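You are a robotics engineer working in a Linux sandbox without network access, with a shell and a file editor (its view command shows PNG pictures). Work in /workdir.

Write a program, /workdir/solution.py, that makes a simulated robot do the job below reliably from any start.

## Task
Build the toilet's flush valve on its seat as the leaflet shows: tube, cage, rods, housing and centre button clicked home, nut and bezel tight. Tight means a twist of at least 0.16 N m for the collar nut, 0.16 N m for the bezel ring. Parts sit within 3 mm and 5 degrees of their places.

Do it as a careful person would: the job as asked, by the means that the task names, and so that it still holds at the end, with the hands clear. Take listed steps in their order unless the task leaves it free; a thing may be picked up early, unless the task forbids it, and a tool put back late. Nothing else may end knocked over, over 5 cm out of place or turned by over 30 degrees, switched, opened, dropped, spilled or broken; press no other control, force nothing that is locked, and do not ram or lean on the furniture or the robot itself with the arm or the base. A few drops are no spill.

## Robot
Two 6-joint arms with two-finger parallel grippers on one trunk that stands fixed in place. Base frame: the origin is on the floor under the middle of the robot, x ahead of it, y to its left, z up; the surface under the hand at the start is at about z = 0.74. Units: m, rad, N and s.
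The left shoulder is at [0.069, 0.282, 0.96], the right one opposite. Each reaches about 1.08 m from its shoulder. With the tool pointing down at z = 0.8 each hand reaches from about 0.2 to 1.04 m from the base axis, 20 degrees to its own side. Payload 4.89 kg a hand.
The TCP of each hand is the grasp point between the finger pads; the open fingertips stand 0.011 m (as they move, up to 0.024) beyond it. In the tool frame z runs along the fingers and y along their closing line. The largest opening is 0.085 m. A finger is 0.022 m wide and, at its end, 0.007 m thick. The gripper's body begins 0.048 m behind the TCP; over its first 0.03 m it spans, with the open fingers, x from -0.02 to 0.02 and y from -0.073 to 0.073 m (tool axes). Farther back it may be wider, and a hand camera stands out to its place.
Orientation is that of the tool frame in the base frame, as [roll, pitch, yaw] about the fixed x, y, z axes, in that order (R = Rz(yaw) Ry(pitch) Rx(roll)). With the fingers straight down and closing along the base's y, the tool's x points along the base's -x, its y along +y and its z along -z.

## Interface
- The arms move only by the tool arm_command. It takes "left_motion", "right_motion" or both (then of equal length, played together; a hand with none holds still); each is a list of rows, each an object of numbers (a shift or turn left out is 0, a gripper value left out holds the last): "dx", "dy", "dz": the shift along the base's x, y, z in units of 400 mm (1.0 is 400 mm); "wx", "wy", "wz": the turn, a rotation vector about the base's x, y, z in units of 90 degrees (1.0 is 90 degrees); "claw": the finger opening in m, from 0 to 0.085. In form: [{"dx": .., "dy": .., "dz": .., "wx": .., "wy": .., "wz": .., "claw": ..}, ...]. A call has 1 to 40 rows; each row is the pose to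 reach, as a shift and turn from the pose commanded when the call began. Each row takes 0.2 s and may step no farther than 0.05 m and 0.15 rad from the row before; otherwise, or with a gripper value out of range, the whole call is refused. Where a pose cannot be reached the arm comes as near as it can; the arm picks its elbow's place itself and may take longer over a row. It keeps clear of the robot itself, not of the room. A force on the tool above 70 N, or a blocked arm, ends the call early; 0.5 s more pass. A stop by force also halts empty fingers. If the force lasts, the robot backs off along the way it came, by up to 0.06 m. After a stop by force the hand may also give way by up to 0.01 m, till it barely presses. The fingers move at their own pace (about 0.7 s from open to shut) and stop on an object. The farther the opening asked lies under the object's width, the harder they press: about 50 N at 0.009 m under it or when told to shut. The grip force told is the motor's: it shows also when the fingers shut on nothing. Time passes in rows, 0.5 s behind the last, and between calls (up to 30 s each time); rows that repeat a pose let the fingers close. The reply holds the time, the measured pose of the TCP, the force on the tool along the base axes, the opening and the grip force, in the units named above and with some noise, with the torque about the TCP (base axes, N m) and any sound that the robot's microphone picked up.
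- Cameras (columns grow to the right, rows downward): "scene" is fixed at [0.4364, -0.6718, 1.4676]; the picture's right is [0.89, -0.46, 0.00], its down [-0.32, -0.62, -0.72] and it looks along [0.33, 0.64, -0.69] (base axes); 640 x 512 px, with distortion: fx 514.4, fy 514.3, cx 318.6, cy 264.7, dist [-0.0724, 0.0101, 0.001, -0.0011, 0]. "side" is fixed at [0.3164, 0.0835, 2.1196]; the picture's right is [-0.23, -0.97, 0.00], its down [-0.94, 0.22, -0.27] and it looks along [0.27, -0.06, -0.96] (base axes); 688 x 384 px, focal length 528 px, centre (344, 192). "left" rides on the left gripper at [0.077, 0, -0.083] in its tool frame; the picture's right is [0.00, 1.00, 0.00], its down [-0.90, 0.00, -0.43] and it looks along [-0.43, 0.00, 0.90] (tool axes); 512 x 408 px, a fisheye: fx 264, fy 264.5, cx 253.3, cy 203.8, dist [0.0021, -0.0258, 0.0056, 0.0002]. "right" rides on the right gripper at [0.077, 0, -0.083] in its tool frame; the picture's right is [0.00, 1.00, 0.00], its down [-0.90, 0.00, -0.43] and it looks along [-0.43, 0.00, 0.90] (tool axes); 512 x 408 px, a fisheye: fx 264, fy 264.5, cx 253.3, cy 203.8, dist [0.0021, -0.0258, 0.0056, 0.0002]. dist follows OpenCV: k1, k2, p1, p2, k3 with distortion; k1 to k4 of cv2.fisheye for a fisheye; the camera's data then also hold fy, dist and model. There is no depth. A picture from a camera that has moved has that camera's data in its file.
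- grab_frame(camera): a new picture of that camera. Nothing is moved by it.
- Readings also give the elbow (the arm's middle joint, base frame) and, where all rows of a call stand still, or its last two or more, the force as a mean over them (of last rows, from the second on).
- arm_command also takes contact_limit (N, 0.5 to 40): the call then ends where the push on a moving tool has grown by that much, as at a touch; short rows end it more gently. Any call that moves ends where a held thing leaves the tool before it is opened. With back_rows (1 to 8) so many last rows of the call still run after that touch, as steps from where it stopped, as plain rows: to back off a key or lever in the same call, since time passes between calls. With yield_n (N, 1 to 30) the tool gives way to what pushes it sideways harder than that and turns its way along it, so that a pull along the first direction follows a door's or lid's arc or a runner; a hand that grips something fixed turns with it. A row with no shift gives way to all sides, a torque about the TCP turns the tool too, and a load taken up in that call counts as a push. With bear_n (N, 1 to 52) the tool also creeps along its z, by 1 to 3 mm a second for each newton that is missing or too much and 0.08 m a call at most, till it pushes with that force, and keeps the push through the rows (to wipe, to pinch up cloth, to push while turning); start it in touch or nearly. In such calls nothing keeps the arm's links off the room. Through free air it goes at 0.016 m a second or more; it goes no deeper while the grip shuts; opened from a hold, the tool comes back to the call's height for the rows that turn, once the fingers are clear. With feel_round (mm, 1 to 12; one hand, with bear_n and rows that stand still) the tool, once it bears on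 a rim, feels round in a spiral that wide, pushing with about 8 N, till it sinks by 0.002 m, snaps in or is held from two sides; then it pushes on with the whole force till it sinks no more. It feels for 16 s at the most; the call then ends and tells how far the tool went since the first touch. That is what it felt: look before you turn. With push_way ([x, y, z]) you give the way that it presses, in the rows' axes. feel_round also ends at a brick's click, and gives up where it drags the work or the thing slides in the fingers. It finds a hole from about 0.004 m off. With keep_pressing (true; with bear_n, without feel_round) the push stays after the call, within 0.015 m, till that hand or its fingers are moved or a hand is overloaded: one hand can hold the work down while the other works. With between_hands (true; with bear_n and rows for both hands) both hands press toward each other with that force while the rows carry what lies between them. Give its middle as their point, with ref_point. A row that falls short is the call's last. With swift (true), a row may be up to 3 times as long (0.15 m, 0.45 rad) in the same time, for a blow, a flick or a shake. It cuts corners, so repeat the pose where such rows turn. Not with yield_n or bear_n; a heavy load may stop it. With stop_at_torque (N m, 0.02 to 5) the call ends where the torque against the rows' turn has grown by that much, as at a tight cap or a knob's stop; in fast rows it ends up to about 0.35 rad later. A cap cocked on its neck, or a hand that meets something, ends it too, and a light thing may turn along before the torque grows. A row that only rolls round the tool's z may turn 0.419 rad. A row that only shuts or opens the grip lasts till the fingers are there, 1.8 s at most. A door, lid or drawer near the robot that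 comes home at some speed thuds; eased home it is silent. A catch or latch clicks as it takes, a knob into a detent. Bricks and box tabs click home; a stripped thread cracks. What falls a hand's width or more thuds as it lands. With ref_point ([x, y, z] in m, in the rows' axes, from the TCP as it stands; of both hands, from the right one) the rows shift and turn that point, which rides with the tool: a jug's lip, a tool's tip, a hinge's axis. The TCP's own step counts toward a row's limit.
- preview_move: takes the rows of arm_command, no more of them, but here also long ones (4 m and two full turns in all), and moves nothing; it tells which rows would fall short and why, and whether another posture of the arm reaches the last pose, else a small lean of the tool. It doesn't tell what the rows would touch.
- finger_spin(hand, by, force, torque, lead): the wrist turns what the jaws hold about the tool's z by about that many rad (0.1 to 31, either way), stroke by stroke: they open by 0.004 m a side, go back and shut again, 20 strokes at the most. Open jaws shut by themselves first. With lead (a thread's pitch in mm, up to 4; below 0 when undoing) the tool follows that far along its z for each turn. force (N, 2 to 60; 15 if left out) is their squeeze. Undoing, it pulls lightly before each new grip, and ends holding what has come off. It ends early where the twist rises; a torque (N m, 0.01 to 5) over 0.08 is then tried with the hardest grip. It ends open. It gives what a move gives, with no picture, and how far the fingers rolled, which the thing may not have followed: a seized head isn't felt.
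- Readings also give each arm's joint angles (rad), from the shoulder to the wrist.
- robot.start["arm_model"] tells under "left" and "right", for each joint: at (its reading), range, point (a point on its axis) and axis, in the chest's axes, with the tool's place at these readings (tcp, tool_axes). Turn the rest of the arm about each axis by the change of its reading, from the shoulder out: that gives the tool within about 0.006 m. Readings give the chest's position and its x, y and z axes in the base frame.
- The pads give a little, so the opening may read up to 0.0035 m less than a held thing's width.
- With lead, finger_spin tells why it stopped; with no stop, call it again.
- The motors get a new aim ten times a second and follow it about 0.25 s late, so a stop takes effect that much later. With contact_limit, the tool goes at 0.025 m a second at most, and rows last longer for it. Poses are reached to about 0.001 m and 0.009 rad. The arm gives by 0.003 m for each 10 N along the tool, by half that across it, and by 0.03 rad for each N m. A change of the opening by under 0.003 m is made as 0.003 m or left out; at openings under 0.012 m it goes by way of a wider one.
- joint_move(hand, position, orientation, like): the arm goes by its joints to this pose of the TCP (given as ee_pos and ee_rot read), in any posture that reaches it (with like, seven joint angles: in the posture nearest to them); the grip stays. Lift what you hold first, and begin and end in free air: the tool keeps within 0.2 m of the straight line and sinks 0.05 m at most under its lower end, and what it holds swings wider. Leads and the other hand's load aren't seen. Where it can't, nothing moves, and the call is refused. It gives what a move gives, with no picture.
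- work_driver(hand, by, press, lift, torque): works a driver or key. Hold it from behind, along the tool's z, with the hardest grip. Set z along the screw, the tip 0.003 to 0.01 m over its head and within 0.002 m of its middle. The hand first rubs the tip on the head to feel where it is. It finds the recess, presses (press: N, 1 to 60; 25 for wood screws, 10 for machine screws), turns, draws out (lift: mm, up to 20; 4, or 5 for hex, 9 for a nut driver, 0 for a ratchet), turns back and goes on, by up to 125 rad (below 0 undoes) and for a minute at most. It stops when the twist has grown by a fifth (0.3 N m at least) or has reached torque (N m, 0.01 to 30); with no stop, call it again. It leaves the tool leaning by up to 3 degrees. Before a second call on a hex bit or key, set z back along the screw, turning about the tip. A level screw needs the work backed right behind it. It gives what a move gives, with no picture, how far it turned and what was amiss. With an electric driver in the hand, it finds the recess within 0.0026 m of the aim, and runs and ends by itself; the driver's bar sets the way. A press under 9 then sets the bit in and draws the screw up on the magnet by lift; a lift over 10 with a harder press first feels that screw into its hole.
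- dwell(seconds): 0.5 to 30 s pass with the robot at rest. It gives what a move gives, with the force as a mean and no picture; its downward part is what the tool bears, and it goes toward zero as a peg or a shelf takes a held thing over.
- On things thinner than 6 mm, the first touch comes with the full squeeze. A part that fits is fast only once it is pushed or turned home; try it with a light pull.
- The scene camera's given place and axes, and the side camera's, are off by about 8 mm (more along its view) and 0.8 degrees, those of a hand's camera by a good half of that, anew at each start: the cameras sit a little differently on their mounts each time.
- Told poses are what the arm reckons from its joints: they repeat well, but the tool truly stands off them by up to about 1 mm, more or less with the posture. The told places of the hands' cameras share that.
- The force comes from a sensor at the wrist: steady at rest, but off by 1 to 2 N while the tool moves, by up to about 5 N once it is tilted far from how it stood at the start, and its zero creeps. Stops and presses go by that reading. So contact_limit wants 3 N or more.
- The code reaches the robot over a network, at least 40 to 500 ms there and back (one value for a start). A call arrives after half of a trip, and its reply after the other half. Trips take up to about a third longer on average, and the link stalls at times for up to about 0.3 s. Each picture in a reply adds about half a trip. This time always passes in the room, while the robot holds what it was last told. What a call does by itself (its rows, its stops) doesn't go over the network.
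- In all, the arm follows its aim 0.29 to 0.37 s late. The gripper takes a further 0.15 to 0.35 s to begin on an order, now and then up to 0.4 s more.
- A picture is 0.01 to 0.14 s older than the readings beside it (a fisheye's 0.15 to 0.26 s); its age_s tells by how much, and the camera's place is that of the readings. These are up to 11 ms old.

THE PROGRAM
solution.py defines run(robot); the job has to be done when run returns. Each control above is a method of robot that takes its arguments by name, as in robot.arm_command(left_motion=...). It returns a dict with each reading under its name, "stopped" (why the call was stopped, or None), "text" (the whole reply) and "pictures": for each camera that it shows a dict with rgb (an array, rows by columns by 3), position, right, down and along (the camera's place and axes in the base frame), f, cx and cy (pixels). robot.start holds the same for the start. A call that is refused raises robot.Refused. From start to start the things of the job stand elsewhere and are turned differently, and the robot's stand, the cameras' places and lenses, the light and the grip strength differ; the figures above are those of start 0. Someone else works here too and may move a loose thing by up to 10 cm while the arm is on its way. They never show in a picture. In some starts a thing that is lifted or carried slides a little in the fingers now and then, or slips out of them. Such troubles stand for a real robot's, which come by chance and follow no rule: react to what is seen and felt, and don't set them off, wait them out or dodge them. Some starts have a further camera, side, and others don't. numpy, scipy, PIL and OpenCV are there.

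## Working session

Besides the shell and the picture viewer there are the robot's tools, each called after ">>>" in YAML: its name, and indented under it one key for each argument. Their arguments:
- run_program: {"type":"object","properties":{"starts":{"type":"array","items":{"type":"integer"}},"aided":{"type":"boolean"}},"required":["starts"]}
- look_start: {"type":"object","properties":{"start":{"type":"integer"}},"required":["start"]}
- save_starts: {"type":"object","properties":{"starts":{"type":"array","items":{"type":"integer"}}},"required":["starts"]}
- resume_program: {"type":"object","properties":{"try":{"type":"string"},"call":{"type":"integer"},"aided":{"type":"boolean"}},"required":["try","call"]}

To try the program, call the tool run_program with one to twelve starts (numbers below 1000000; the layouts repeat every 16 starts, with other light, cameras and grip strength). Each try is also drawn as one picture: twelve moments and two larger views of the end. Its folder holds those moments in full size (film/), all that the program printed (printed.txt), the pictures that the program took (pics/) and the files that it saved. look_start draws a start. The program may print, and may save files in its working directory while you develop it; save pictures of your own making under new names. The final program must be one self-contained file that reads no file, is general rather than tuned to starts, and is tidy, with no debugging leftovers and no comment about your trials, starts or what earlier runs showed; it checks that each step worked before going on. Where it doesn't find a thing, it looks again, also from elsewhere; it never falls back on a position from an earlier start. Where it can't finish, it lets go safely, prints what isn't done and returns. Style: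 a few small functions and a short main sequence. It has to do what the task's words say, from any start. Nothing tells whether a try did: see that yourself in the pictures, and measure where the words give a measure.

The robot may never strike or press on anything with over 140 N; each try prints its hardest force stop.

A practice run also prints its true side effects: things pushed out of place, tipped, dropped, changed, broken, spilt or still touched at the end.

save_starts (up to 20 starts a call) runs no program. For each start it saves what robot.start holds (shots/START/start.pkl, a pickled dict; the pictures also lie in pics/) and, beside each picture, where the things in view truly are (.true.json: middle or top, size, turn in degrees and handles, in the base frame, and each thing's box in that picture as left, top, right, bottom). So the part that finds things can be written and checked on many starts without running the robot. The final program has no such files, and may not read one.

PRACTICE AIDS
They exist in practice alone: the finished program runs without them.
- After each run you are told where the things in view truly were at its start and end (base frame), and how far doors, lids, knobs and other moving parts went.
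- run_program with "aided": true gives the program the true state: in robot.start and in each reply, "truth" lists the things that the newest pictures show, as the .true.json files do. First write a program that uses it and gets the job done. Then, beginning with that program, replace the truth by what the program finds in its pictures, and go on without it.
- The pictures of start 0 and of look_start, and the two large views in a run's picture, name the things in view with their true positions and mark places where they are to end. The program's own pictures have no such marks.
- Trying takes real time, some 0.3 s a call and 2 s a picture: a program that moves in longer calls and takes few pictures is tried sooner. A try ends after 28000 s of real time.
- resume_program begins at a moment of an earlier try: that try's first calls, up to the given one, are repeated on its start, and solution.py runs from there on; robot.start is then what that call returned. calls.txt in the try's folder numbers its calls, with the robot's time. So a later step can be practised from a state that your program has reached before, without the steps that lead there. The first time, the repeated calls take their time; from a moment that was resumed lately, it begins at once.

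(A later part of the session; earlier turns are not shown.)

```bash
cd /workdir && cat build.sh && wc -l src/*.py tmp/*.py dev.py && cat src/00_geom.py src/05_parts.py
```

```text
#!/bin/bash
cd /workdir; cat src/*.py tmp/devhead.py $1 > solution.py; python -c "import solution"
  255 src/00_geom.py
   49 src/05_parts.py
  157 src/10_vision.py
  102 src/15_survey.py
  117 src/20_hand.py
  108 src/30_bench.py
   84 src/40_plan.py
   78 src/50_job.py
   22 tmp/cal.py
   44 tmp/devhead.py
   97 tmp/fit.py
   19 tmp/g.py
   15 tmp/m.py
   27 tmp/main1.py
   23 tmp/meas.py
   33 tmp/meas2.py
   22 tmp/mkat.py
   18 tmp/notes.py
   14 tmp/plan.py
   13 tmp/rect.py
   36 tmp/survey_main.py
   11 tmp/t1.py
   20 tmp/t2.py
   10 tmp/t3.py
   57 dev.py
 1431 total
"""Builds the toilet's flush valve on its seat, in the order of the leaflet.

Lengths are in mm, angles in rad, forces in N; poses are 4 x 4 matrices in the base frame.
Things are found by fitting their outlines to the pictures of the two hand cameras.
"""
import itertools
import re
from dataclasses import dataclass
from functools import cached_property, lru_cache

import cv2
import numpy as np
from numpy.linalg import inv, norm
from scipy.optimize import least_squares
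from scipy.spatial.transform import Rotation

TABLE = 740.0


class Failed(Exception):
    """A step could not be done."""


# ---------------------------------------------------------------- poses

def twist(v):
    """Pose (or stack of poses) from a shift and a rotation vector."""
    v = np.asarray(v, float)
    out = np.zeros(v.shape[:-1] + (4, 4))
    out[..., :3, :3] = Rotation.from_rotvec(v[..., 3:]).as_matrix()
    out[..., :3, 3] = v[..., :3]
    out[..., 3, 3] = 1
    return out


def pose(x=0, y=0, z=0, yaw=0, pitch=0):
    return twist([x, y, z, 0, 0, yaw]) @ twist([0, 0, 0, 0, pitch, 0])


def tool_pose(x, y, z, yaw=0, lean=0):
    """Fingers down; at yaw 0 the camera is on the robot's side, and a lean above 0 brings it to the top."""
    return pose(x, y, z, yaw, np.pi + lean)


def raised(frame, height):
    return pose(z=height) @ frame


def level(frame):
    """The frame with the same origin and the base's axes."""
    return pose(*frame[:3, 3])


def apply(frame, points):
    return points @ np.swapaxes(frame[..., :3, :3], -1, -2) + frame[..., None, :3, 3]


def turn_vector(frame):
    return Rotation.from_matrix(frame[:3, :3]).as_rotvec()


def heading(vector):
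    return np.arctan2(vector[1], vector[0])


def wrap(angle):
    return (angle + np.pi) % (2 * np.pi) - np.pi


def grid(*axes):
    return np.stack(np.meshgrid(*axes, indexing="ij"), -1).reshape(-1, len(axes))


# ---------------------------------------------------------------- shapes

def circle(z, radius, x=0):
    angle = np.linspace(0, 2 * np.pi, int(np.clip(2.5 * radius, 20, 64)), endpoint=False)
    cos, sin = np.cos(angle), np.sin(angle)
    return np.c_[x + radius * cos, radius * sin, z + 0 * cos, -sin, cos, 0 * cos]


def segment(a, b):
    a, step = np.array(a, float), np.subtract(b, a)
    count = int(np.clip(norm(step) / 3, 2, 20))
    return np.c_[a + np.outer((np.arange(count) + 0.5) / count, step), np.tile(step / norm(step), (count, 1))]


def span(start, way, low, high):
    """The stretch of the rays start + t * way that lies between low and high, for one coordinate."""
    way = np.where(abs(way) < 1e-9, 1e-9, way)
    a, b = (low - start) / way, (high - start) / way
    return np.minimum(a, b), np.maximum(a, b)


@dataclass(frozen=True)
class Shape:
    """A solid, z up from its foot. Edges are rows of a point and its tangent."""
    rings: tuple = ()   # (z from, z to, inner radius, outer radius, x)
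    boxes: tuple = ()   # (x from, x to, y from, y to, z from, z to)
    marks: tuple = ()   # circles on its faces: (z, radius, x)

    def __add__(self, other):
        return Shape(self.rings + other.rings, self.boxes + other.boxes, self.marks + other.marks)

    def shifted(self, dx, dz):
        return Shape(tuple((a + dz, b + dz, inner, outer, x + dx) for a, b, inner, outer, x in self.rings),
                     tuple((a + dx, b + dx, c, d, e + dz, f + dz) for a, b, c, d, e, f in self.boxes),
                     tuple((z + dz, radius, x + dx) for z, radius, x in self.marks))

    @cached_property
    def height(self):
        return max([ring[1] for ring in self.rings] + [box[5] for box in self.boxes])

    @cached_property
    def creases(self):
        """The edges that stay in place whichever side they are seen from."""
        def solid(z, radius, x):
            return any(a < z < b and inner < radius < outer and at == x for a, b, inner, outer, at in self.rings)
        rims = {(z, r, ring[4]) for ring in self.rings for z in ring[:2] for r in ring[2:4] if r}
        edges = [circle(z, r, x) for z, r, x in sorted(rims)
                 if sum(solid(z + dz, r + dr, x) for dz in (-0.1, 0.1) for dr in (-0.1, 0.1)) % 2]
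        edges += [circle(*mark) for mark in self.marks]
        for x0, x1, y0, y1, _, top in self.boxes:
            corners = [(x0, y0, top), (x1, y0, top), (x1, y1, top), (x0, y1, top)]
            edges += [segment(corners[i - 1], corners[i]) for i in range(4)]
        return np.vstack(edges)

    def outline(self, eye):
        """The edges and the silhouettes that are seen from eye."""
        edges = [self.creases]
        for low, high, _, radius, x in self.rings:
            away = np.hypot(eye[0] - x, eye[1])
            if away > 1.2 * radius and high - low > 8:
                for angle in heading((eye[0] - x, eye[1])) + np.array([-1, 1]) * np.arccos(radius / away):
                    at = (x + radius * np.cos(angle), radius * np.sin(angle))
                    edges.append(segment((*at, low), (*at, high)))
        edges = np.vstack(edges)
        return edges[~self.hides(edges[:, :3], eye)]

    def hides(self, points, eye, skin=0.15):
        """Which of the points this solid, less its skin, hides from eye."""
        way = eye - points
        hidden = np.zeros(len(points), bool)
        for low, high, inner, outer, x in self.rings:
            enter, leave = np.clip(span(points[:, 2], way[:, 2], low + skin, high - skin), 0, 1)
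            start, flat = points[:, :2] - (x, 0), way[:, :2]
            nearest = np.clip(-(start * flat).sum(1) / ((flat ** 2).sum(1) + 1e-9), enter, leave)
            least, *ends = (norm(start + t[:, None] * flat, axis=1) for t in (nearest, enter, leave))
            hidden |= (enter < leave) & (least < outer - skin) & (np.maximum(*ends) > (inner and inner + skin))
        for box in self.boxes:
            enter, leave = np.clip(span(points, way, np.add(box[::2], skin), np.subtract(box[1::2], skin)), 0, 1)
            hidden |= enter.max(1) < leave.min(1)
        return hidden

    def distance(self, points, far=12):
        """The least distance of the points from this solid, up to far; below 0 inside it."""
        points = points[((points > self.bounds[0] - far) & (points < self.bounds[1] + far)).all(1)]
        if not len(points):
            return far
        beyond = [np.maximum(box[::2] - points, points - box[1::2]) for box in self.boxes]
        for low, high, inner, outer, x in self.rings:
            radius, z = np.hypot(points[:, 0] - x, points[:, 1]), points[:, 2]
            beyond.append(np.stack([np.maximum(radius - outer, (inner or -outer) - radius), low - z, z - high], 1))
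        beyond = np.vstack(beyond)
        return min(far, (norm(np.maximum(beyond, 0), axis=1) + np.minimum(beyond.max(1), 0)).min())

    @cached_property
    def bounds(self):
        return self.hull.min(0), self.hull.max(0)

    @cached_property
    def filled(self):
        return Shape(tuple((low, high, 0, outer, x) for low, high, _, outer, x in self.rings), self.boxes)

    @cached_property
    def hull(self):
        """Points on its outside, for testing clearance."""
        points = [circle(z, outer, x)[::2, :3] for low, high, _, outer, x in self.rings
                  for z in np.linspace(low, high, 2 + int((high - low) / 25))]
        points += [grid(*(np.linspace(a, b, min(2 + int((b - a) / 16), 9)) for a, b in zip(box[::2], box[1::2])))
                   for box in self.boxes]
        return np.vstack(points)


def turned(*rings, marks=()):
    return Shape(rings=tuple((*ring, 0) for ring in rings), marks=marks)


def spacing(shape, frame, others):
    """The least distance from a solid to the others, which are (shape, pose) pairs."""
    own = apply(frame, shape.hull)
    theirs = np.vstack([apply(at, other.hull) for other, at in others])
    return min([shape.distance(apply(inv(frame), theirs))]
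               + [other.distance(apply(inv(at), own)) for other, at in others if other.boxes])


def crowded(shape, frame, others):
    """Whether a solid, seen from above, lies in one of the others."""
    middle = apply(frame, np.array([[0, 0, shape.height / 2]]))[0]
    plumb = grid(middle[:1], middle[1:2], TABLE + np.arange(2, 60, 6))
    return any(other.filled.distance(apply(inv(at), plumb)) < 6 for other, at in others)


SEAT = turned((34, 37, 0, 46), (37, 43, 24, 43.3), (43, 49, 24, 36.5)) + Shape(
    boxes=((-85, 85, -62, 62, 22, 34),), marks=((34, 8, 66.4), (34, 8, -66.4)))
HOLDER = Shape(boxes=((-65, 65, -28, 28, 0, 22),))
LEAFLET = Shape(boxes=((0, 150, -225, 225, 0, 315),))
ROD = turned((0, 69, 0, 5.9), (69, 82.6, 0, 4))
ROD_X = 37
SHAPES = {
    "seat": SEAT,
    "holder": HOLDER,
    "leaflet": LEAFLET,
    "seal disc": turned((0, 6, 0, 23), (6, 10, 0, 32), (10, 24, 14.3, 18.1)),
    "overflow tube": turned((0, 168, 11.4, 13.8), marks=((158.2, 13.8, 0), (163, 13.8, 0))),
    "ring float": turned((0, 30, 14.7, 27.9)),
    "valve cage": turned((0, 68, 37, 40.6), (68, 71, 14.6, 40.6), (71, 92, 14.6, 20.5)) + Shape(
        rings=((68, 84, 6.3, 9.5, ROD_X), (68, 84, 6.3, 9.5, -ROD_X))),
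    "first rod": ROD,
    "second rod": ROD,
    "slider weight": turned((0, 22, 6.3, 14.3)),
    "stop collar": turned((0, 16, 6.3, 10.9)),
    "small float": turned((0, 32, 6.3, 14.3)),
    "top bridge": Shape(boxes=((-50, 50, -21, 21, 0, 10),), marks=((10, 14.8, 0), (10, 4.8, ROD_X), (10, 4.8, -ROD_X))),
    "collar nut": turned((0, 12, 14.1, 20.1)),
    "button housing": turned((0, 12.3, 14, 17.5), (12.3, 16.5, 0, 25.5), (16.5, 32, 22.3, 25.5)),
    "ring button": turned((0, 15.7, 10.4, 21.8), (15.7, 28, 10.4, 19.3)),
    "centre button": turned((0, 38, 0, 10)),
    "bezel ring": turned((0, 10, 25.5, 28.4), (10, 13, 19.9, 28.4)),
}

CAMERA = twist([77, 0, -83, 0, -0.4451, 0]) @ pose(yaw=np.pi / 2)
WRIST = Shape(rings=((-200, -100, 0, 39, 0), (-300, -200, 0, 58, 0)),
              boxes=((-59, -33, -19, 19, -122, -84), (66, 101, -14, 14, -118, -84)))


def fingertip(gap):
    """How far the fingertips stand beyond the TCP."""
    return np.interp(gap, (0, 20, 40, 60, 70, 85), (24.1, 24.2, 22.6, 18.8, 16.2, 11.1))


@lru_cache(maxsize=None)
def gripper(gap):
    """Fingers and palm in the tool frame, at an opening in whole mm."""
    pad, tip = gap / 2, fingertip(gap)
    finger = ((-11, 11, pad, pad + 7, tip - 8, tip), (-11, 11, pad, pad + 14, tip - 38, tip - 8),
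              (-20, 20, pad, pad + 30, tip - 52, tip - 35))
    other = tuple((a, b, -d, -c, e, f) for a, b, c, d, e, f in finger)
    return Shape(boxes=finger + other + ((-20, 20, -73, 73, -100, -48),))



@lru_cache(maxsize=None)
def whole_hand(gap):
    return gripper(gap) + WRIST


# ---------------------------------------------------------------- the leaflet

@dataclass(frozen=True)
class Part:
    name: str
    mate: str               # what it goes into or over
    foot: float             # height of its foot over the table once it is home
    width: float            # where it is gripped
    floor: float            # the fingertips stay this far over its foot
    joint: str = "rests"    # or "clicks" or "screws"
    x: float = 0            # its place toward the green dot
    leans: tuple = (0, -0.2, 0.2, -0.4)     # of the hand against its axis, the best first
    turns: tuple = ()       # of the hand about its axis, where it is not round
    slides: tuple = (0,)    # how far it may be left to slide down

    @property
    def shape(self):
        return SHAPES[self.name]

    @property
    def way(self):
        """How far it travels once its foot has come to the top of its mate."""
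        return sum(part.foot for part in PARTS if part.name == self.mate) + SHAPES[self.mate].height - self.foot


PARTS = (
    Part("seal disc", "seat", 44, 36.2, 11.5),
    Part("overflow tube", "seal disc", 54, 27.6, 135, "clicks"),
    Part("ring float", "overflow tube", 68, 55.8, 4, leans=(1.0, 0.68), slides=(0, 26)),
    Part("valve cage", "overflow tube", 43, 41, 73, "clicks", leans=(0.62, 0.7, -0.62),
         turns=tuple(grid((0, np.pi), np.linspace(-0.9, 0.9, 9)).sum(1))),
    Part("first rod", "valve cage", 112, 11.8, 49, "clicks", ROD_X),
    Part("second rod", "valve cage", 112, 11.8, 49, "clicks", -ROD_X),
    Part("slider weight", "second rod", 127, 28.6, 9, x=-ROD_X),
    Part("stop collar", "first rod", 127, 21.8, 5, x=ROD_X),
    Part("small float", "first rod", 143, 28.6, 14, x=ROD_X),
    Part("top bridge", "overflow tube", 181, 42, 2, turns=(0, np.pi)),
    Part("collar nut", "overflow tube", 191, 40.2, 4.5, "screws"),
    Part("button housing", "overflow tube", 209.5, 51, 15, "clicks"),
    Part("ring button", "button housing", 226, 38.6, 17.5),
    Part("centre button", "ring button", 226, 20, 29.5, "clicks", leans=(np.pi / 2, 1.35, 1.8)),
    Part("bezel ring", "ring button", 231, 56.8, 2.5, "screws"),
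)
IN_HOLDER = {"overflow tube": 42, "second rod": -6, "first rod": -48}
TWO_ENDED = ("seat", "holder", "valve cage", "top bridge")
COLOURS = {"seal disc": (2, -1, -1), "ring float": (1, 0, -1), "slider weight": (-1, 0, 1), "stop collar": (2, 1, -3),
           "small float": (-1, 2, -1), "top bridge": (-2, 1, 1), "holder": (1, 0, -1)}
```

```bash
cd /workdir && cat src/10_vision.py src/15_survey.py
```

```text
# ---------------------------------------------------------------- pictures

def edge_field(image):
    """Per pixel: the edge's strength, from 0 to 1, at twice the angle of its normal."""
    image = cv2.GaussianBlur(image, (0, 0), 0.7)
    dx, dy = (cv2.Sobel(image, -1, i, 1 - i) / 8 for i in (1, 0))
    xx, yy, xy = (dx * dx).sum(2), (dy * dy).sum(2), (dx * dy).sum(2)
    grain = np.median((xx + yy)[::4, ::4][image[::4, ::4].sum(2) > 0])
    return (xx - yy + 2j * xy) / (xx + yy + 5 * grain + 10)


class View:
    """One picture of a hand's fisheye camera."""

    def __init__(self, hand, picture):
        self.hand, self.lens = hand, picture
        self.rgb = picture["rgb"].astype(np.float32)
        self.smooth = cv2.GaussianBlur(self.rgb, (0, 0), 0.6)
        self.told = twist(np.r_[1000 * np.array(picture["position"]), 0, 0, 0])
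        self.told[:3, :3] = Rotation.from_matrix(np.array([picture[k] for k in ("right", "down", "along")]).T).as_matrix()
        self.tool = self.told @ inv(CAMERA)
        self.fingers = gripper(round(hand.gap))

    @property
    def camera(self):
        return self.told @ self.hand.mount

    @cached_property
    def field(self):
        return edge_field(self.rgb)

    def pixels(self, points, camera=None):
        x, y, z = np.moveaxis(apply(inv(self.camera if camera is None else camera), points), -1, 0)
        off = np.hypot(x, y) + 1e-9
        angle = np.arctan2(off, z)
        scale = angle * np.polyval([*self.lens["dist"][::-1], 1], np.minimum(angle, 1.4) ** 2) / off
        return np.stack([self.lens["cx"] + self.lens["f"] * scale * x, self.lens["cy"] + self.lens["fy"] * scale * y], -1)

    def framed(self, pixels):
        off = pixels - (self.lens["cx"], self.lens["cy"])
        return (abs(off) < np.array(self.rgb.shape[1::-1]) / 2 - 8).all(-1) & (norm(off, axis=-1) < 262)

    def sees(self, points, others=()):
        """Which points are in the picture, hidden neither by the hand nor by the others: (shape, pose) pairs."""
        seen = self.framed(self.pixels(points))
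        for shape, frame, skin in [(self.fingers, self.tool, -1)] + [(*other, 0.15) for other in others]:
            local = apply(inv(frame), np.vstack([points, self.camera[:3, 3]]))
            seen &= ~shape.hides(local[:-1], local[-1], skin)
        return seen

    def outline(self, shape, frame, others=()):
        edges = shape.outline((inv(frame) @ self.camera)[:3, 3])
        return edges[self.sees(apply(frame, edges[:, :3]), others)]

    def trace(self, edges, frames):
        """Pixels and unit normals of the edges of a thing at one pose or a stack of poses."""
        at = self.pixels(apply(frames, edges[:, :3]))
        along = self.pixels(apply(frames, edges[:, :3] + 0.1 * edges[:, 3:])) - at
        return at, along[..., ::-1] * (1, -1) / (norm(along, axis=-1, keepdims=True) + 1e-9)

    def match(self, edges, frames):
        """How well each edge lies on an edge of the picture, at each pose: 1 at best, about 0 by chance."""
        at, normal = self.trace(edges, frames)
        column, row = np.moveaxis(np.rint(at).astype(int).clip(0, np.array(self.rgb.shape[1::-1]) - 1), -1, 0)
        return (self.field[row, column] * (normal @ (1, -1j)) ** 2).real

    def sample(self, pixels):
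        pixels = pixels.astype(np.float32)
        return cv2.remap(self.smooth, pixels[..., 0], pixels[..., 1], cv2.INTER_CUBIC)

    def nearest_edges(self, at, normal, reach):
        """Along each normal, the offset of the best edge within reach pixels, and a weight for it."""
        steps = np.arange(-reach - 1, reach + 1.01, 0.25)
        line = at[:, None] + steps[:, None] * normal[:, None]
        profile = sum(self.sample(line + side * normal[:, None, ::-1] * (1, -1)) for side in (-1, 0, 1)) / 3
        slope, steps = norm(profile[:, 6:] - profile[:, :-6], axis=2), steps[3:-3]
        before, here, after = slope[:, :-2], slope[:, 1:-1], slope[:, 2:]
        peaks = here * (here >= before) * (here >= after) * np.exp(-(steps[1:-1] / reach) ** 2)
        best = np.arange(len(at)), peaks.argmax(1)
        bend = np.minimum(before[best] - 2 * here[best] + after[best], -1e-3)
        offset = steps[1:-1][best[1]] + np.clip((before[best] - after[best]) / bend, -1, 1) / 8
        return np.c_[offset, peaks[best] ** 2 / (peaks[best] ** 2 + 12 ** 2)]

    def colour(self, points):
        return np.median(self.sample(self.pixels(points)[None])[0], axis=0)


def refine(views, shape, start, slack, pivot=None, others=()):
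    """Fits a pose to the nearest edges; slack is how far it is likely to be off along and about the axes of pivot."""
    pivot = start if pivot is None else pivot
    axes = np.diag(slack)[np.flatnonzero(slack)]
    x = np.zeros(len(axes))

    def placed(x):
        return pivot @ twist(x @ axes) @ inv(pivot) @ start

    for reach in (3, 2, 1.5, 1.5):
        rows = [np.zeros((0, len(x) + 2))]
        for view in views:
            edges = view.outline(shape, placed(x), others)
            if len(edges):
                at, normal = view.trace(edges, placed(x))
                nudged = view.pixels(apply(placed(x + 0.01 * np.eye(len(x))), edges[:, :3]))
                rows.append(np.c_[((nudged - at) * normal).sum(-1).T / 0.01, view.nearest_edges(at, normal, reach)])
        rows = np.vstack(rows)
        slopes, offsets, weights, step = rows[:, :-2], rows[:, -2], rows[:, -1], 0 * x
        for _ in range(6):
            trust = weights / (1 + ((offsets - slopes @ step) / (reach / 3)) ** 2)
            step = np.linalg.solve(slopes.T * trust @ slopes + np.eye(len(x)), slopes.T @ (trust * offsets) - x)
        x = x + step
    return placed(x)


def quality(views, shape, frame, others=()):
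    """The share of the outline that lies right on edges of the pictures."""
    hits = [np.zeros(5)]
    for view in views:
        edges = view.outline(shape, frame, others)
        if len(edges):
            offsets = view.nearest_edges(*view.trace(edges, frame), 1.5)[:, 0]
            hits.append(view.match(edges, frame) * np.exp(-(offsets / 0.9) ** 2))
    return np.concatenate(hits).mean()


def search(view, shape, start, ranges, pivot=None, others=()):
    """The best pose on a grid; ranges holds (half width, step) for axes 0 to 5 of pivot."""
    pivot = start if pivot is None else pivot
    edges = view.outline(shape, start, others)
    if len(edges) < 15:
        return start
    axes = [np.arange(-round(half / step), round(half / step) + 1) * step
            for half, step in (ranges.get(axis, (0, 1)) for axis in range(6))]
    frames = pivot @ twist(grid(*axes)) @ inv(pivot) @ start
    edges = edges[::1 + len(edges) // 200]
    scores = np.concatenate([view.match(edges, frames[i:i + 1000]).mean(1) for i in range(0, len(frames), 1000)])
    return frames[scores.argmax()]



def calibrate(views, seat):
    """Finds how the camera sits on its mount from several views of the seat; returns the seat's pose."""
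    views = [view for view in views if view.sees(apply(seat, SEAT.creases[:, :3])).mean() > 0.85]
    fits = [refine([view], SEAT, search(view, SEAT, seat, {0: (18, 1.2), 1: (18, 1.2), 5: (0.06, 0.015)}),
                   (3, 3, 6, 0.015, 0.015, 0.015)) for view in views]
    points = SEAT.creases[::8, :3]
    seen = [(view, points[shown], view.pixels(apply(fit, points[shown])))
            for view, fit in zip(views, fits) for shown in [view.sees(apply(fit, points))]]
    slack = np.array([3, 3, 6, 0.008, 0.008, 0.008, 10, 10, 0.3, 0, 0, 0.1])

    def misfit(x):
        mount, frame = twist((x * slack)[:6]), seat @ twist((x * slack)[6:])
        return np.concatenate([(view.pixels(apply(frame, own), view.told @ mount) - at).ravel() for view, own, at in seen] + [x / 2])

    solution = least_squares(misfit, np.zeros(12), loss="soft_l1", f_scale=0.5)
    views[0].hand.mount = twist((solution.x * slack)[:6])
    return seat @ twist((solution.x * slack)[6:])

# ---------------------------------------------------------------- the table from above

class Survey:
    """Pictures laid together into plans of the table, one for each height."""
    STEP = 1.5

    def __init__(self, views):
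        self.views, self.layers = views, {}
        eyes = np.array([view.camera[:2, 3] for view in views])
        self.X, self.Y = (np.arange(low, high, self.STEP) for low, high in zip(eyes.min(0) - (130, 220), eyes.max(0) + (260, 220)))

    def layer(self, height):
        """Edge field and colour at a height over the table."""
        if height not in self.layers:
            size = len(self.X), len(self.Y)
            field, colour, total = np.zeros(size, np.complex64), np.zeros((*size, 3), np.float32), np.zeros(size, np.float32)
            for view in self.views:
                eye = view.camera[:3, 3]
                reach = 0.85 * (eye[2] - TABLE - height)
                window = tuple(slice(*np.searchsorted(axis, (at - reach, at + reach))) for axis, at in zip((self.X, self.Y), eye))
                xs, ys = self.X[window[0]], self.Y[window[1]]
                if min(len(xs), len(ys)) < 16:
                    continue
                points = grid(xs, ys, [TABLE + height]).reshape(len(xs), len(ys), 3)
                at = view.pixels(points).astype(np.float32)
                plan = cv2.remap(view.rgb, at[..., 0], at[..., 1], cv2.INTER_LINEAR)
                coarse = points[::6, ::6]
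                seen = view.sees(coarse.reshape(-1, 3)).reshape(coarse.shape[:2]).astype(np.float32)
                weight = cv2.resize(cv2.erode(seen, np.ones((3, 3))), plan.shape[1::-1])
                weight *= np.clip(1.6 - 1.6 * norm(points[..., :2] - eye[:2], axis=-1) / reach, 0, 1)
                field[window] += weight * edge_field(plan)
                colour[window] += weight[..., None] * plan
                total[window] += weight
            self.layers[height] = field / (total + 0.1), (colour / (total[..., None] + 1e-6)).astype(np.uint8)
        return self.layers[height]

    def scores(self, edges, frame):
        """The match of the edges, turned and raised by frame, at every place of the table."""
        edges = np.c_[apply(frame, edges[:, :3]), edges[:, 3:] @ frame[:3, :3].T]
        out = np.zeros((len(self.X), len(self.Y)), np.float32)
        heights = 2 * np.rint(edges[:, 2] / 2).astype(int)
        for height in set(heights):
            own = edges[heights == height]
            cells = np.rint(own[:, :2] / self.STEP).astype(int)
            half = abs(cells).max()
            kernel = np.zeros((2 * half + 1,) * 2, np.complex64)
            np.add.at(kernel, tuple((cells + half).T), (own[:, 3:5] @ (-1, 1j)) ** 2)
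            field = self.layer(height)[0]
            out += cv2.filter2D(field.real, -1, kernel.real) + cv2.filter2D(field.imag, -1, kernel.imag)
        return out / len(edges)

    def candidates(self, shape, rest, yaws, others):
        """The poses, clear of the others, at which a shape that rests in this way matches best."""
        edges = shape.outline(inv(rest)[:3] @ (0, 0, 300, 1))
        scores = np.array([self.scores(edges, pose(yaw=yaw) @ rest) for yaw in yaws])
        best, found = scores.max(0), []
        for _ in range(40):
            i, j = np.unravel_index(best.argmax(), best.shape)
            cv2.circle(best, (int(j), int(i)), 8, -1, -1)
            frame = pose(self.X[i], self.Y[j], TABLE, yaws[scores[:, i, j].argmax()]) @ rest
            if not crowded(shape, frame, others):
                found.append(frame)
            if len(found) == 5:
                break
        return found

    def leaflet(self, seat):
        """The pose of the leaflet, from its lower edge, which runs across the table behind the seat."""
        edges = np.vstack([segment((0, y, 1), (0, y + 60, 1)) for y in range(-210, 210, 60)])
        yaws = np.arange(-0.2, 0.21, 0.01)
        scores = np.array([self.scores(edges, pose(yaw=yaw)) for yaw in yaws])
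        scores[:, abs(self.X - seat[0, 3] - 270) > 90] = 0
        k, i, j = np.unravel_index(scores.argmax(), scores.shape)
        return pose(self.X[i] - 3, self.Y[j], TABLE, yaws[k], 0.52)

    def sightings(self, name, rest, others=()):
        """Where a thing that rests in this way may be, clear of the others, as (quality, pose)."""
        shape, found = SHAPES[name], []
        yaws = np.arange(0, np.pi, 0.1) if name in TWO_ENDED or rest[2, 2] < 0.5 else [0]
        for frame in self.candidates(shape, rest, yaws, others):
            views = sorted(self.views, key=lambda view: norm((view.camera - frame)[:2, 3] + (50, 0)))[:3]
            frame = refine(views, shape, frame, (2, 2, 0, 0, 0, 0.05 * (len(yaws) > 1)), level(frame), others)
            if coloured(views, name, frame):
                found.append((quality(views, shape, frame, others), frame))
        return found


def coloured(views, name, frame):
    """Whether the thing at this pose has the hue that goes with its name."""
    if name not in COLOURS:
        return True
    hue = np.array(COLOURS[name]) / norm(COLOURS[name])
    shape, hits = SHAPES[name], []
    for view in views:
        edges = view.outline(shape, frame)
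        if len(edges):
            at, normal = view.trace(edges, frame)
            colours = view.sample(np.stack([at - 1.5 * normal, at + 1.5 * normal]))
            tints = colours - colours.mean(-1, keepdims=True)
            hits.append(np.mean(tints @ hue > np.maximum(0.75 * norm(tints, axis=-1), 22)))
    return max(hits, default=0) > 0.3
```

```bash
cd /workdir && cat src/20_hand.py src/30_bench.py
```

```text
# ---------------------------------------------------------------- arms

def line(start, goal, step=40, long_way=False):
    """Tool poses from start to goal that speed up and slow down gently, at most step apart.

    The long way turns the other way round the upright.
    """
    swing = wrap(heading(goal[:, 1]) - heading(start[:, 1]))
    swing -= long_way * np.copysign(2 * np.pi, swing)
    tilt, shift = turn_vector(pose(yaw=-swing) @ goal @ inv(start)), (goal - start)[:3, 3]
    count = int(1.5 * max(norm(shift) / step, (abs(swing) + norm(tilt)) / 0.14)) + 2
    share = np.arange(1, count + 1)[:, None] / count
    share = share ** 2 * (3 - 2 * share)
    frames = twist(share * (0, 0, 0, 0, 0, swing)) @ twist(share * np.r_[0, 0, 0, tilt]) @ start
    frames[:, :3, 3] = start[:3, 3] + share * shift
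    return list(frames)


def hang(tool, load=None, gap=40):
    """How far the hand, with its load of (shape, pose in the tool frame), reaches below the TCP."""
    solids = [(whole_hand(gap), pose())] + [load] * bool(load)
    return tool[2, 3] - min(apply(tool @ frame, shape.hull)[:, 2].min() for shape, frame in solids)


class Hand:
    def __init__(self, robot, side):
        self.robot, self.side = robot, side
        self.sign = 1 if side == "left" else -1
        self.base = 1000 * np.add(robot.start["chest position"], robot.start["arm_model"][side]["point"][0])
        self.rest = tool_pose(450, self.sign * 500, TABLE + 340)
        self.mount = np.eye(4)
        self.read(robot.start)

    def read(self, reply):
        self.reply = reply
        self.pose = twist(np.r_[1000 * np.array(reply[self.side + "_ee_pos"]),
                                Rotation.from_euler("xyz", reply[self.side + "_ee_rot"]).as_rotvec()])
        self.force = np.array(reply[self.side + "_force"])
        self.gap = 1000 * reply[self.side + "_finger_gap"]

    def wrist(self, tools):
        """For tool poses: the wrist's centre, the axis of its middle joint (not of unit length) and the forearm's end."""
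        centre = tools[..., :3, 3] - 242 * tools[..., :3, 2]
        x, y, _ = np.moveaxis(centre - self.base, -1, 0)
        pan = np.arctan2(y, x) + self.sign * np.arcsin(133 / np.maximum(np.hypot(x, y), 133))
        across = np.stack([-np.sin(pan), np.cos(pan), 0 * pan], -1)
        axis = np.cross(tools[..., :3, 2], across)
        return centre, axis, centre - 100 * axis / norm(axis, axis=-1, keepdims=True) + self.sign * 127 * across

    def bones(self, tool):
        """Points along the middle of the wrist and the forearm."""
        centre, axis, end = self.wrist(tool)
        way = end - self.base
        out, rise = norm(way), np.array([0, 0, 1]) - way * way[2] / (way @ way)
        along = (out ** 2 + 425 ** 2 - 392 ** 2) / (2 * out)
        elbow = self.base + way * along / out + rise / norm(rise) * np.sqrt(max(425 ** 2 - along ** 2, 0))
        joints = centre, centre - 100 * axis / norm(axis), end, elbow
        return np.vstack([np.linspace(a, b, 8) for a, b in zip(joints, joints[1:])])

    def reaches(self, tools):
        """Whether the arm can go through these poses, one after the other, well within its limits."""
        tools = np.array(tools)
        centre, axis, end = self.wrist(tools)
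        roll = np.arctan2(*(-(axis * tools[:, :3, i]).sum(1) for i in (1, 0)))
        stretch = norm(end - self.base, axis=1)
        return bool(stretch.max() < 805 and stretch.min() > 190 and centre[:, 0].min() > 230
                    and norm(axis, axis=1).min() > 0.45 and abs(np.unwrap(roll)).max() < 3.0)

    def drawn_in(self, tools):
        """The poses, with those beyond the arm's length drawn in toward the shoulder."""
        tools = np.array(tools)
        for _ in range(5):
            way = self.wrist(tools)[2] - self.base
            excess = np.maximum(norm(way, axis=1) - 803, 0)
            tools[:, :2, 3] -= way[:, :2] * (excess / norm(way[:, :2], axis=1))[:, None]
        return list(tools)

    def route(self, start, goal, heights):
        """Poses up from start, across and down to goal, at the two given heights; None if there is no such way."""
        high = [raised(frame, max(height - frame[2, 3], 0)) for frame, height in zip((start, goal), heights)]
        for long_way in (False, True):
            frames = self.drawn_in(line(start, high[0]) + line(*high, long_way=long_way) + line(high[1], goal))
            if self.reaches(frames[2:]):
                return frames

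    def send(self, frames, gap=None, **options):
        """Runs the tool through the poses; tells whether it got to the last."""
        start = self.pose
        for first in range(0, len(frames), 40):
            rows = []
            for frame in frames[first:first + 40]:
                shift, turn = (frame - start)[:3, 3] / 400, turn_vector(frame @ inv(start)) / (np.pi / 2)
                rows.append(dict(zip(("dx", "dy", "dz", "wx", "wy", "wz"), map(float, (*shift, *turn)))))
                if gap is not None:
                    rows[-1]["claw"] = float(np.clip(gap, 0, 85)) / 1000
            self.read(self.robot.arm_command(**{self.side + "_motion": rows}, **options))
            if self.reply["stopped"]:
                return False
            start = frame
        return True

    def move(self, goal, gap=None, step=40, **options):
        return self.send(line(self.pose, goal, step) + [goal] * 2, gap, **options)

    def creep(self, goal, step=4, limit=6):
        """Goes slowly to goal and stops at a touch; tells whether it got there."""
        return self.move(goal, step=step, contact_limit=limit)

    def grip(self, gap):
        self.send([self.pose] * 2, gap)

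    def look(self):
        view = View(self, self.robot.grab_frame(camera=self.side)["pictures"][self.side])
        self.pose = view.tool
        return view


# ---------------------------------------------------------------- the bench

def lying(shape):
    """How a round part rests on its side, with its middle over the origin."""
    return pose(-shape.height / 2, 0, max(ring[3] for ring in shape.rings), pitch=np.pi / 2)


def in_holder(holder, name):
    return holder @ pose(IN_HOLDER[name], 0, 6)


class Bench:
    """The two hands, and where every thing was last seen."""

    def __init__(self, robot):
        self.hands = [Hand(robot, side) for side in ("left", "right")]
        self.at, self.built = {}, []

    def solids(self, *left_out):
        return [(SHAPES[name], frame) for name, frame in self.at.items() if name not in left_out]

    def ceiling(self, *left_out):
        """The height at which a hand passes over everything but the leaflet."""
        return 18 + max([TABLE + 180 * (len(self.at) < 3)]
                        + [apply(frame, shape.hull)[:, 2].max() for shape, frame in self.solids("leaflet", *left_out)])

    def home(self, part):
        return self.at["seat"] @ pose(part.x, 0, part.foot)

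    def find(self, survey, names):
        """Notes those of the named things that the survey shows, the surest first."""
        standing = [name for name in names if name in IN_HOLDER and "holder" in names]
        found = []
        for name in set(names) - set(standing):
            rest = lying(SHAPES[name]) if name == "centre button" else pose()
            for fit, frame in survey.sightings(name, rest, self.solids()):
                if name == "holder" and standing:
                    for way in (frame, frame @ pose(yaw=np.pi)):
                        fits = [quality(survey.views, SHAPES[own], in_holder(way, own)) for own in standing]
                        found.append((min(fit, 2 * np.mean(fits)), name, way))
                else:
                    found.append((fit, name, frame))
        for fit, name, frame in sorted(found, key=lambda entry: -entry[0]):
            if fit > 0.22 and name not in self.at and not crowded(SHAPES[name], frame, self.solids()):
                self.at[name] = frame
                if name == "holder":
                    self.at.update({own: in_holder(frame, own) for own in standing})

    def travel(self, hand, goal, gap=None, load=None):
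        """Takes a hand up, over everything and down to goal, with the other hand out of the way."""
        for other in self.hands:
            if other is not hand and abs(other.pose - other.rest).max() > 5:
                self.over(other, other.rest, 85)
        self.over(hand, goal, gap, load)

    def over(self, hand, goal, gap=None, load=None):
        ceiling = self.ceiling()
        frames = hand.route(hand.pose, goal, [ceiling + hang(frame, load) for frame in (hand.pose, goal)])
        if frames is None or not hand.send(frames + [goal] * 2, gap):
            raise Failed(f"the {hand.side} hand could not get where it had to")

    def view_from(self, hand, x, y, z, yaw=0):
        """A picture from about this place, leaning as far as the reach needs; none if it is out of reach."""
        for lean in (0, -0.15, -0.3, -0.45):
            goal = tool_pose(x, y, z, yaw, lean)
            if hand.reaches([goal]):
                self.travel(hand, goal, 85)
                return [hand.look()]
        return []

    def sweep(self, hand, shift=0):
        """Pictures of this hand's half of the table."""
        x, y = self.at["seat"][:2, 3] + shift
        height = max(TABLE + 260, self.ceiling() + 15)
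        return [view for dx, dy in ((-80, 130), (50, 130), (190, 130), (190, 380), (50, 380), (-80, 380))
                for view in self.view_from(hand, x + dx, y + hand.sign * dy, height)]


def find_seat(bench):
    for hand, x, y in zip(bench.hands * 2, (640, 640, 520, 780), (40, -120, 160, -40)):
        views = bench.view_from(hand, x, y, TABLE + 310)
        fit, frame = max(Survey(views).sightings("seat", pose()), key=lambda entry: entry[0], default=(0, None))
        if fit > 0.33:
            return frame
    raise Failed("the seat was not found")


def look_round(bench):
    """Finds the seat, calibrates both cameras on it and finds all the other things."""
    bench.at["seat"] = find_seat(bench)
    x, y = bench.at["seat"][:2, 3]
    close, wide = [], []
    for hand in bench.hands:
        close = [view for yaw, z in ((-1.5, 155), (0, 155), (1.5, 155), (2.2 * hand.sign, 200), (-2.7 * hand.sign, 200))
                 for view in bench.view_from(hand, x, y, TABLE + z, yaw)]
        wide += bench.sweep(hand)
        bench.at["seat"] = calibrate(close + [view for view in wide if view.hand is hand], bench.at["seat"])
    dots = [np.median([view.colour(apply(bench.at["seat"], np.array([[at, 0, 34]]))) for view in close], axis=0)
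            for at in (66.4, -66.4)]
    if (dots[0] - dots[1]) @ (0, 1, -1) < 0:
        bench.at["seat"] = bench.at["seat"] @ pose(yaw=np.pi)
    survey = Survey(wide)
    bench.at["leaflet"] = survey.leaflet(bench.at["seat"])
    names = ["holder"] + [part.name for part in PARTS]
    for _ in range(2):
        bench.find(survey, [name for name in names if name not in bench.at])
```

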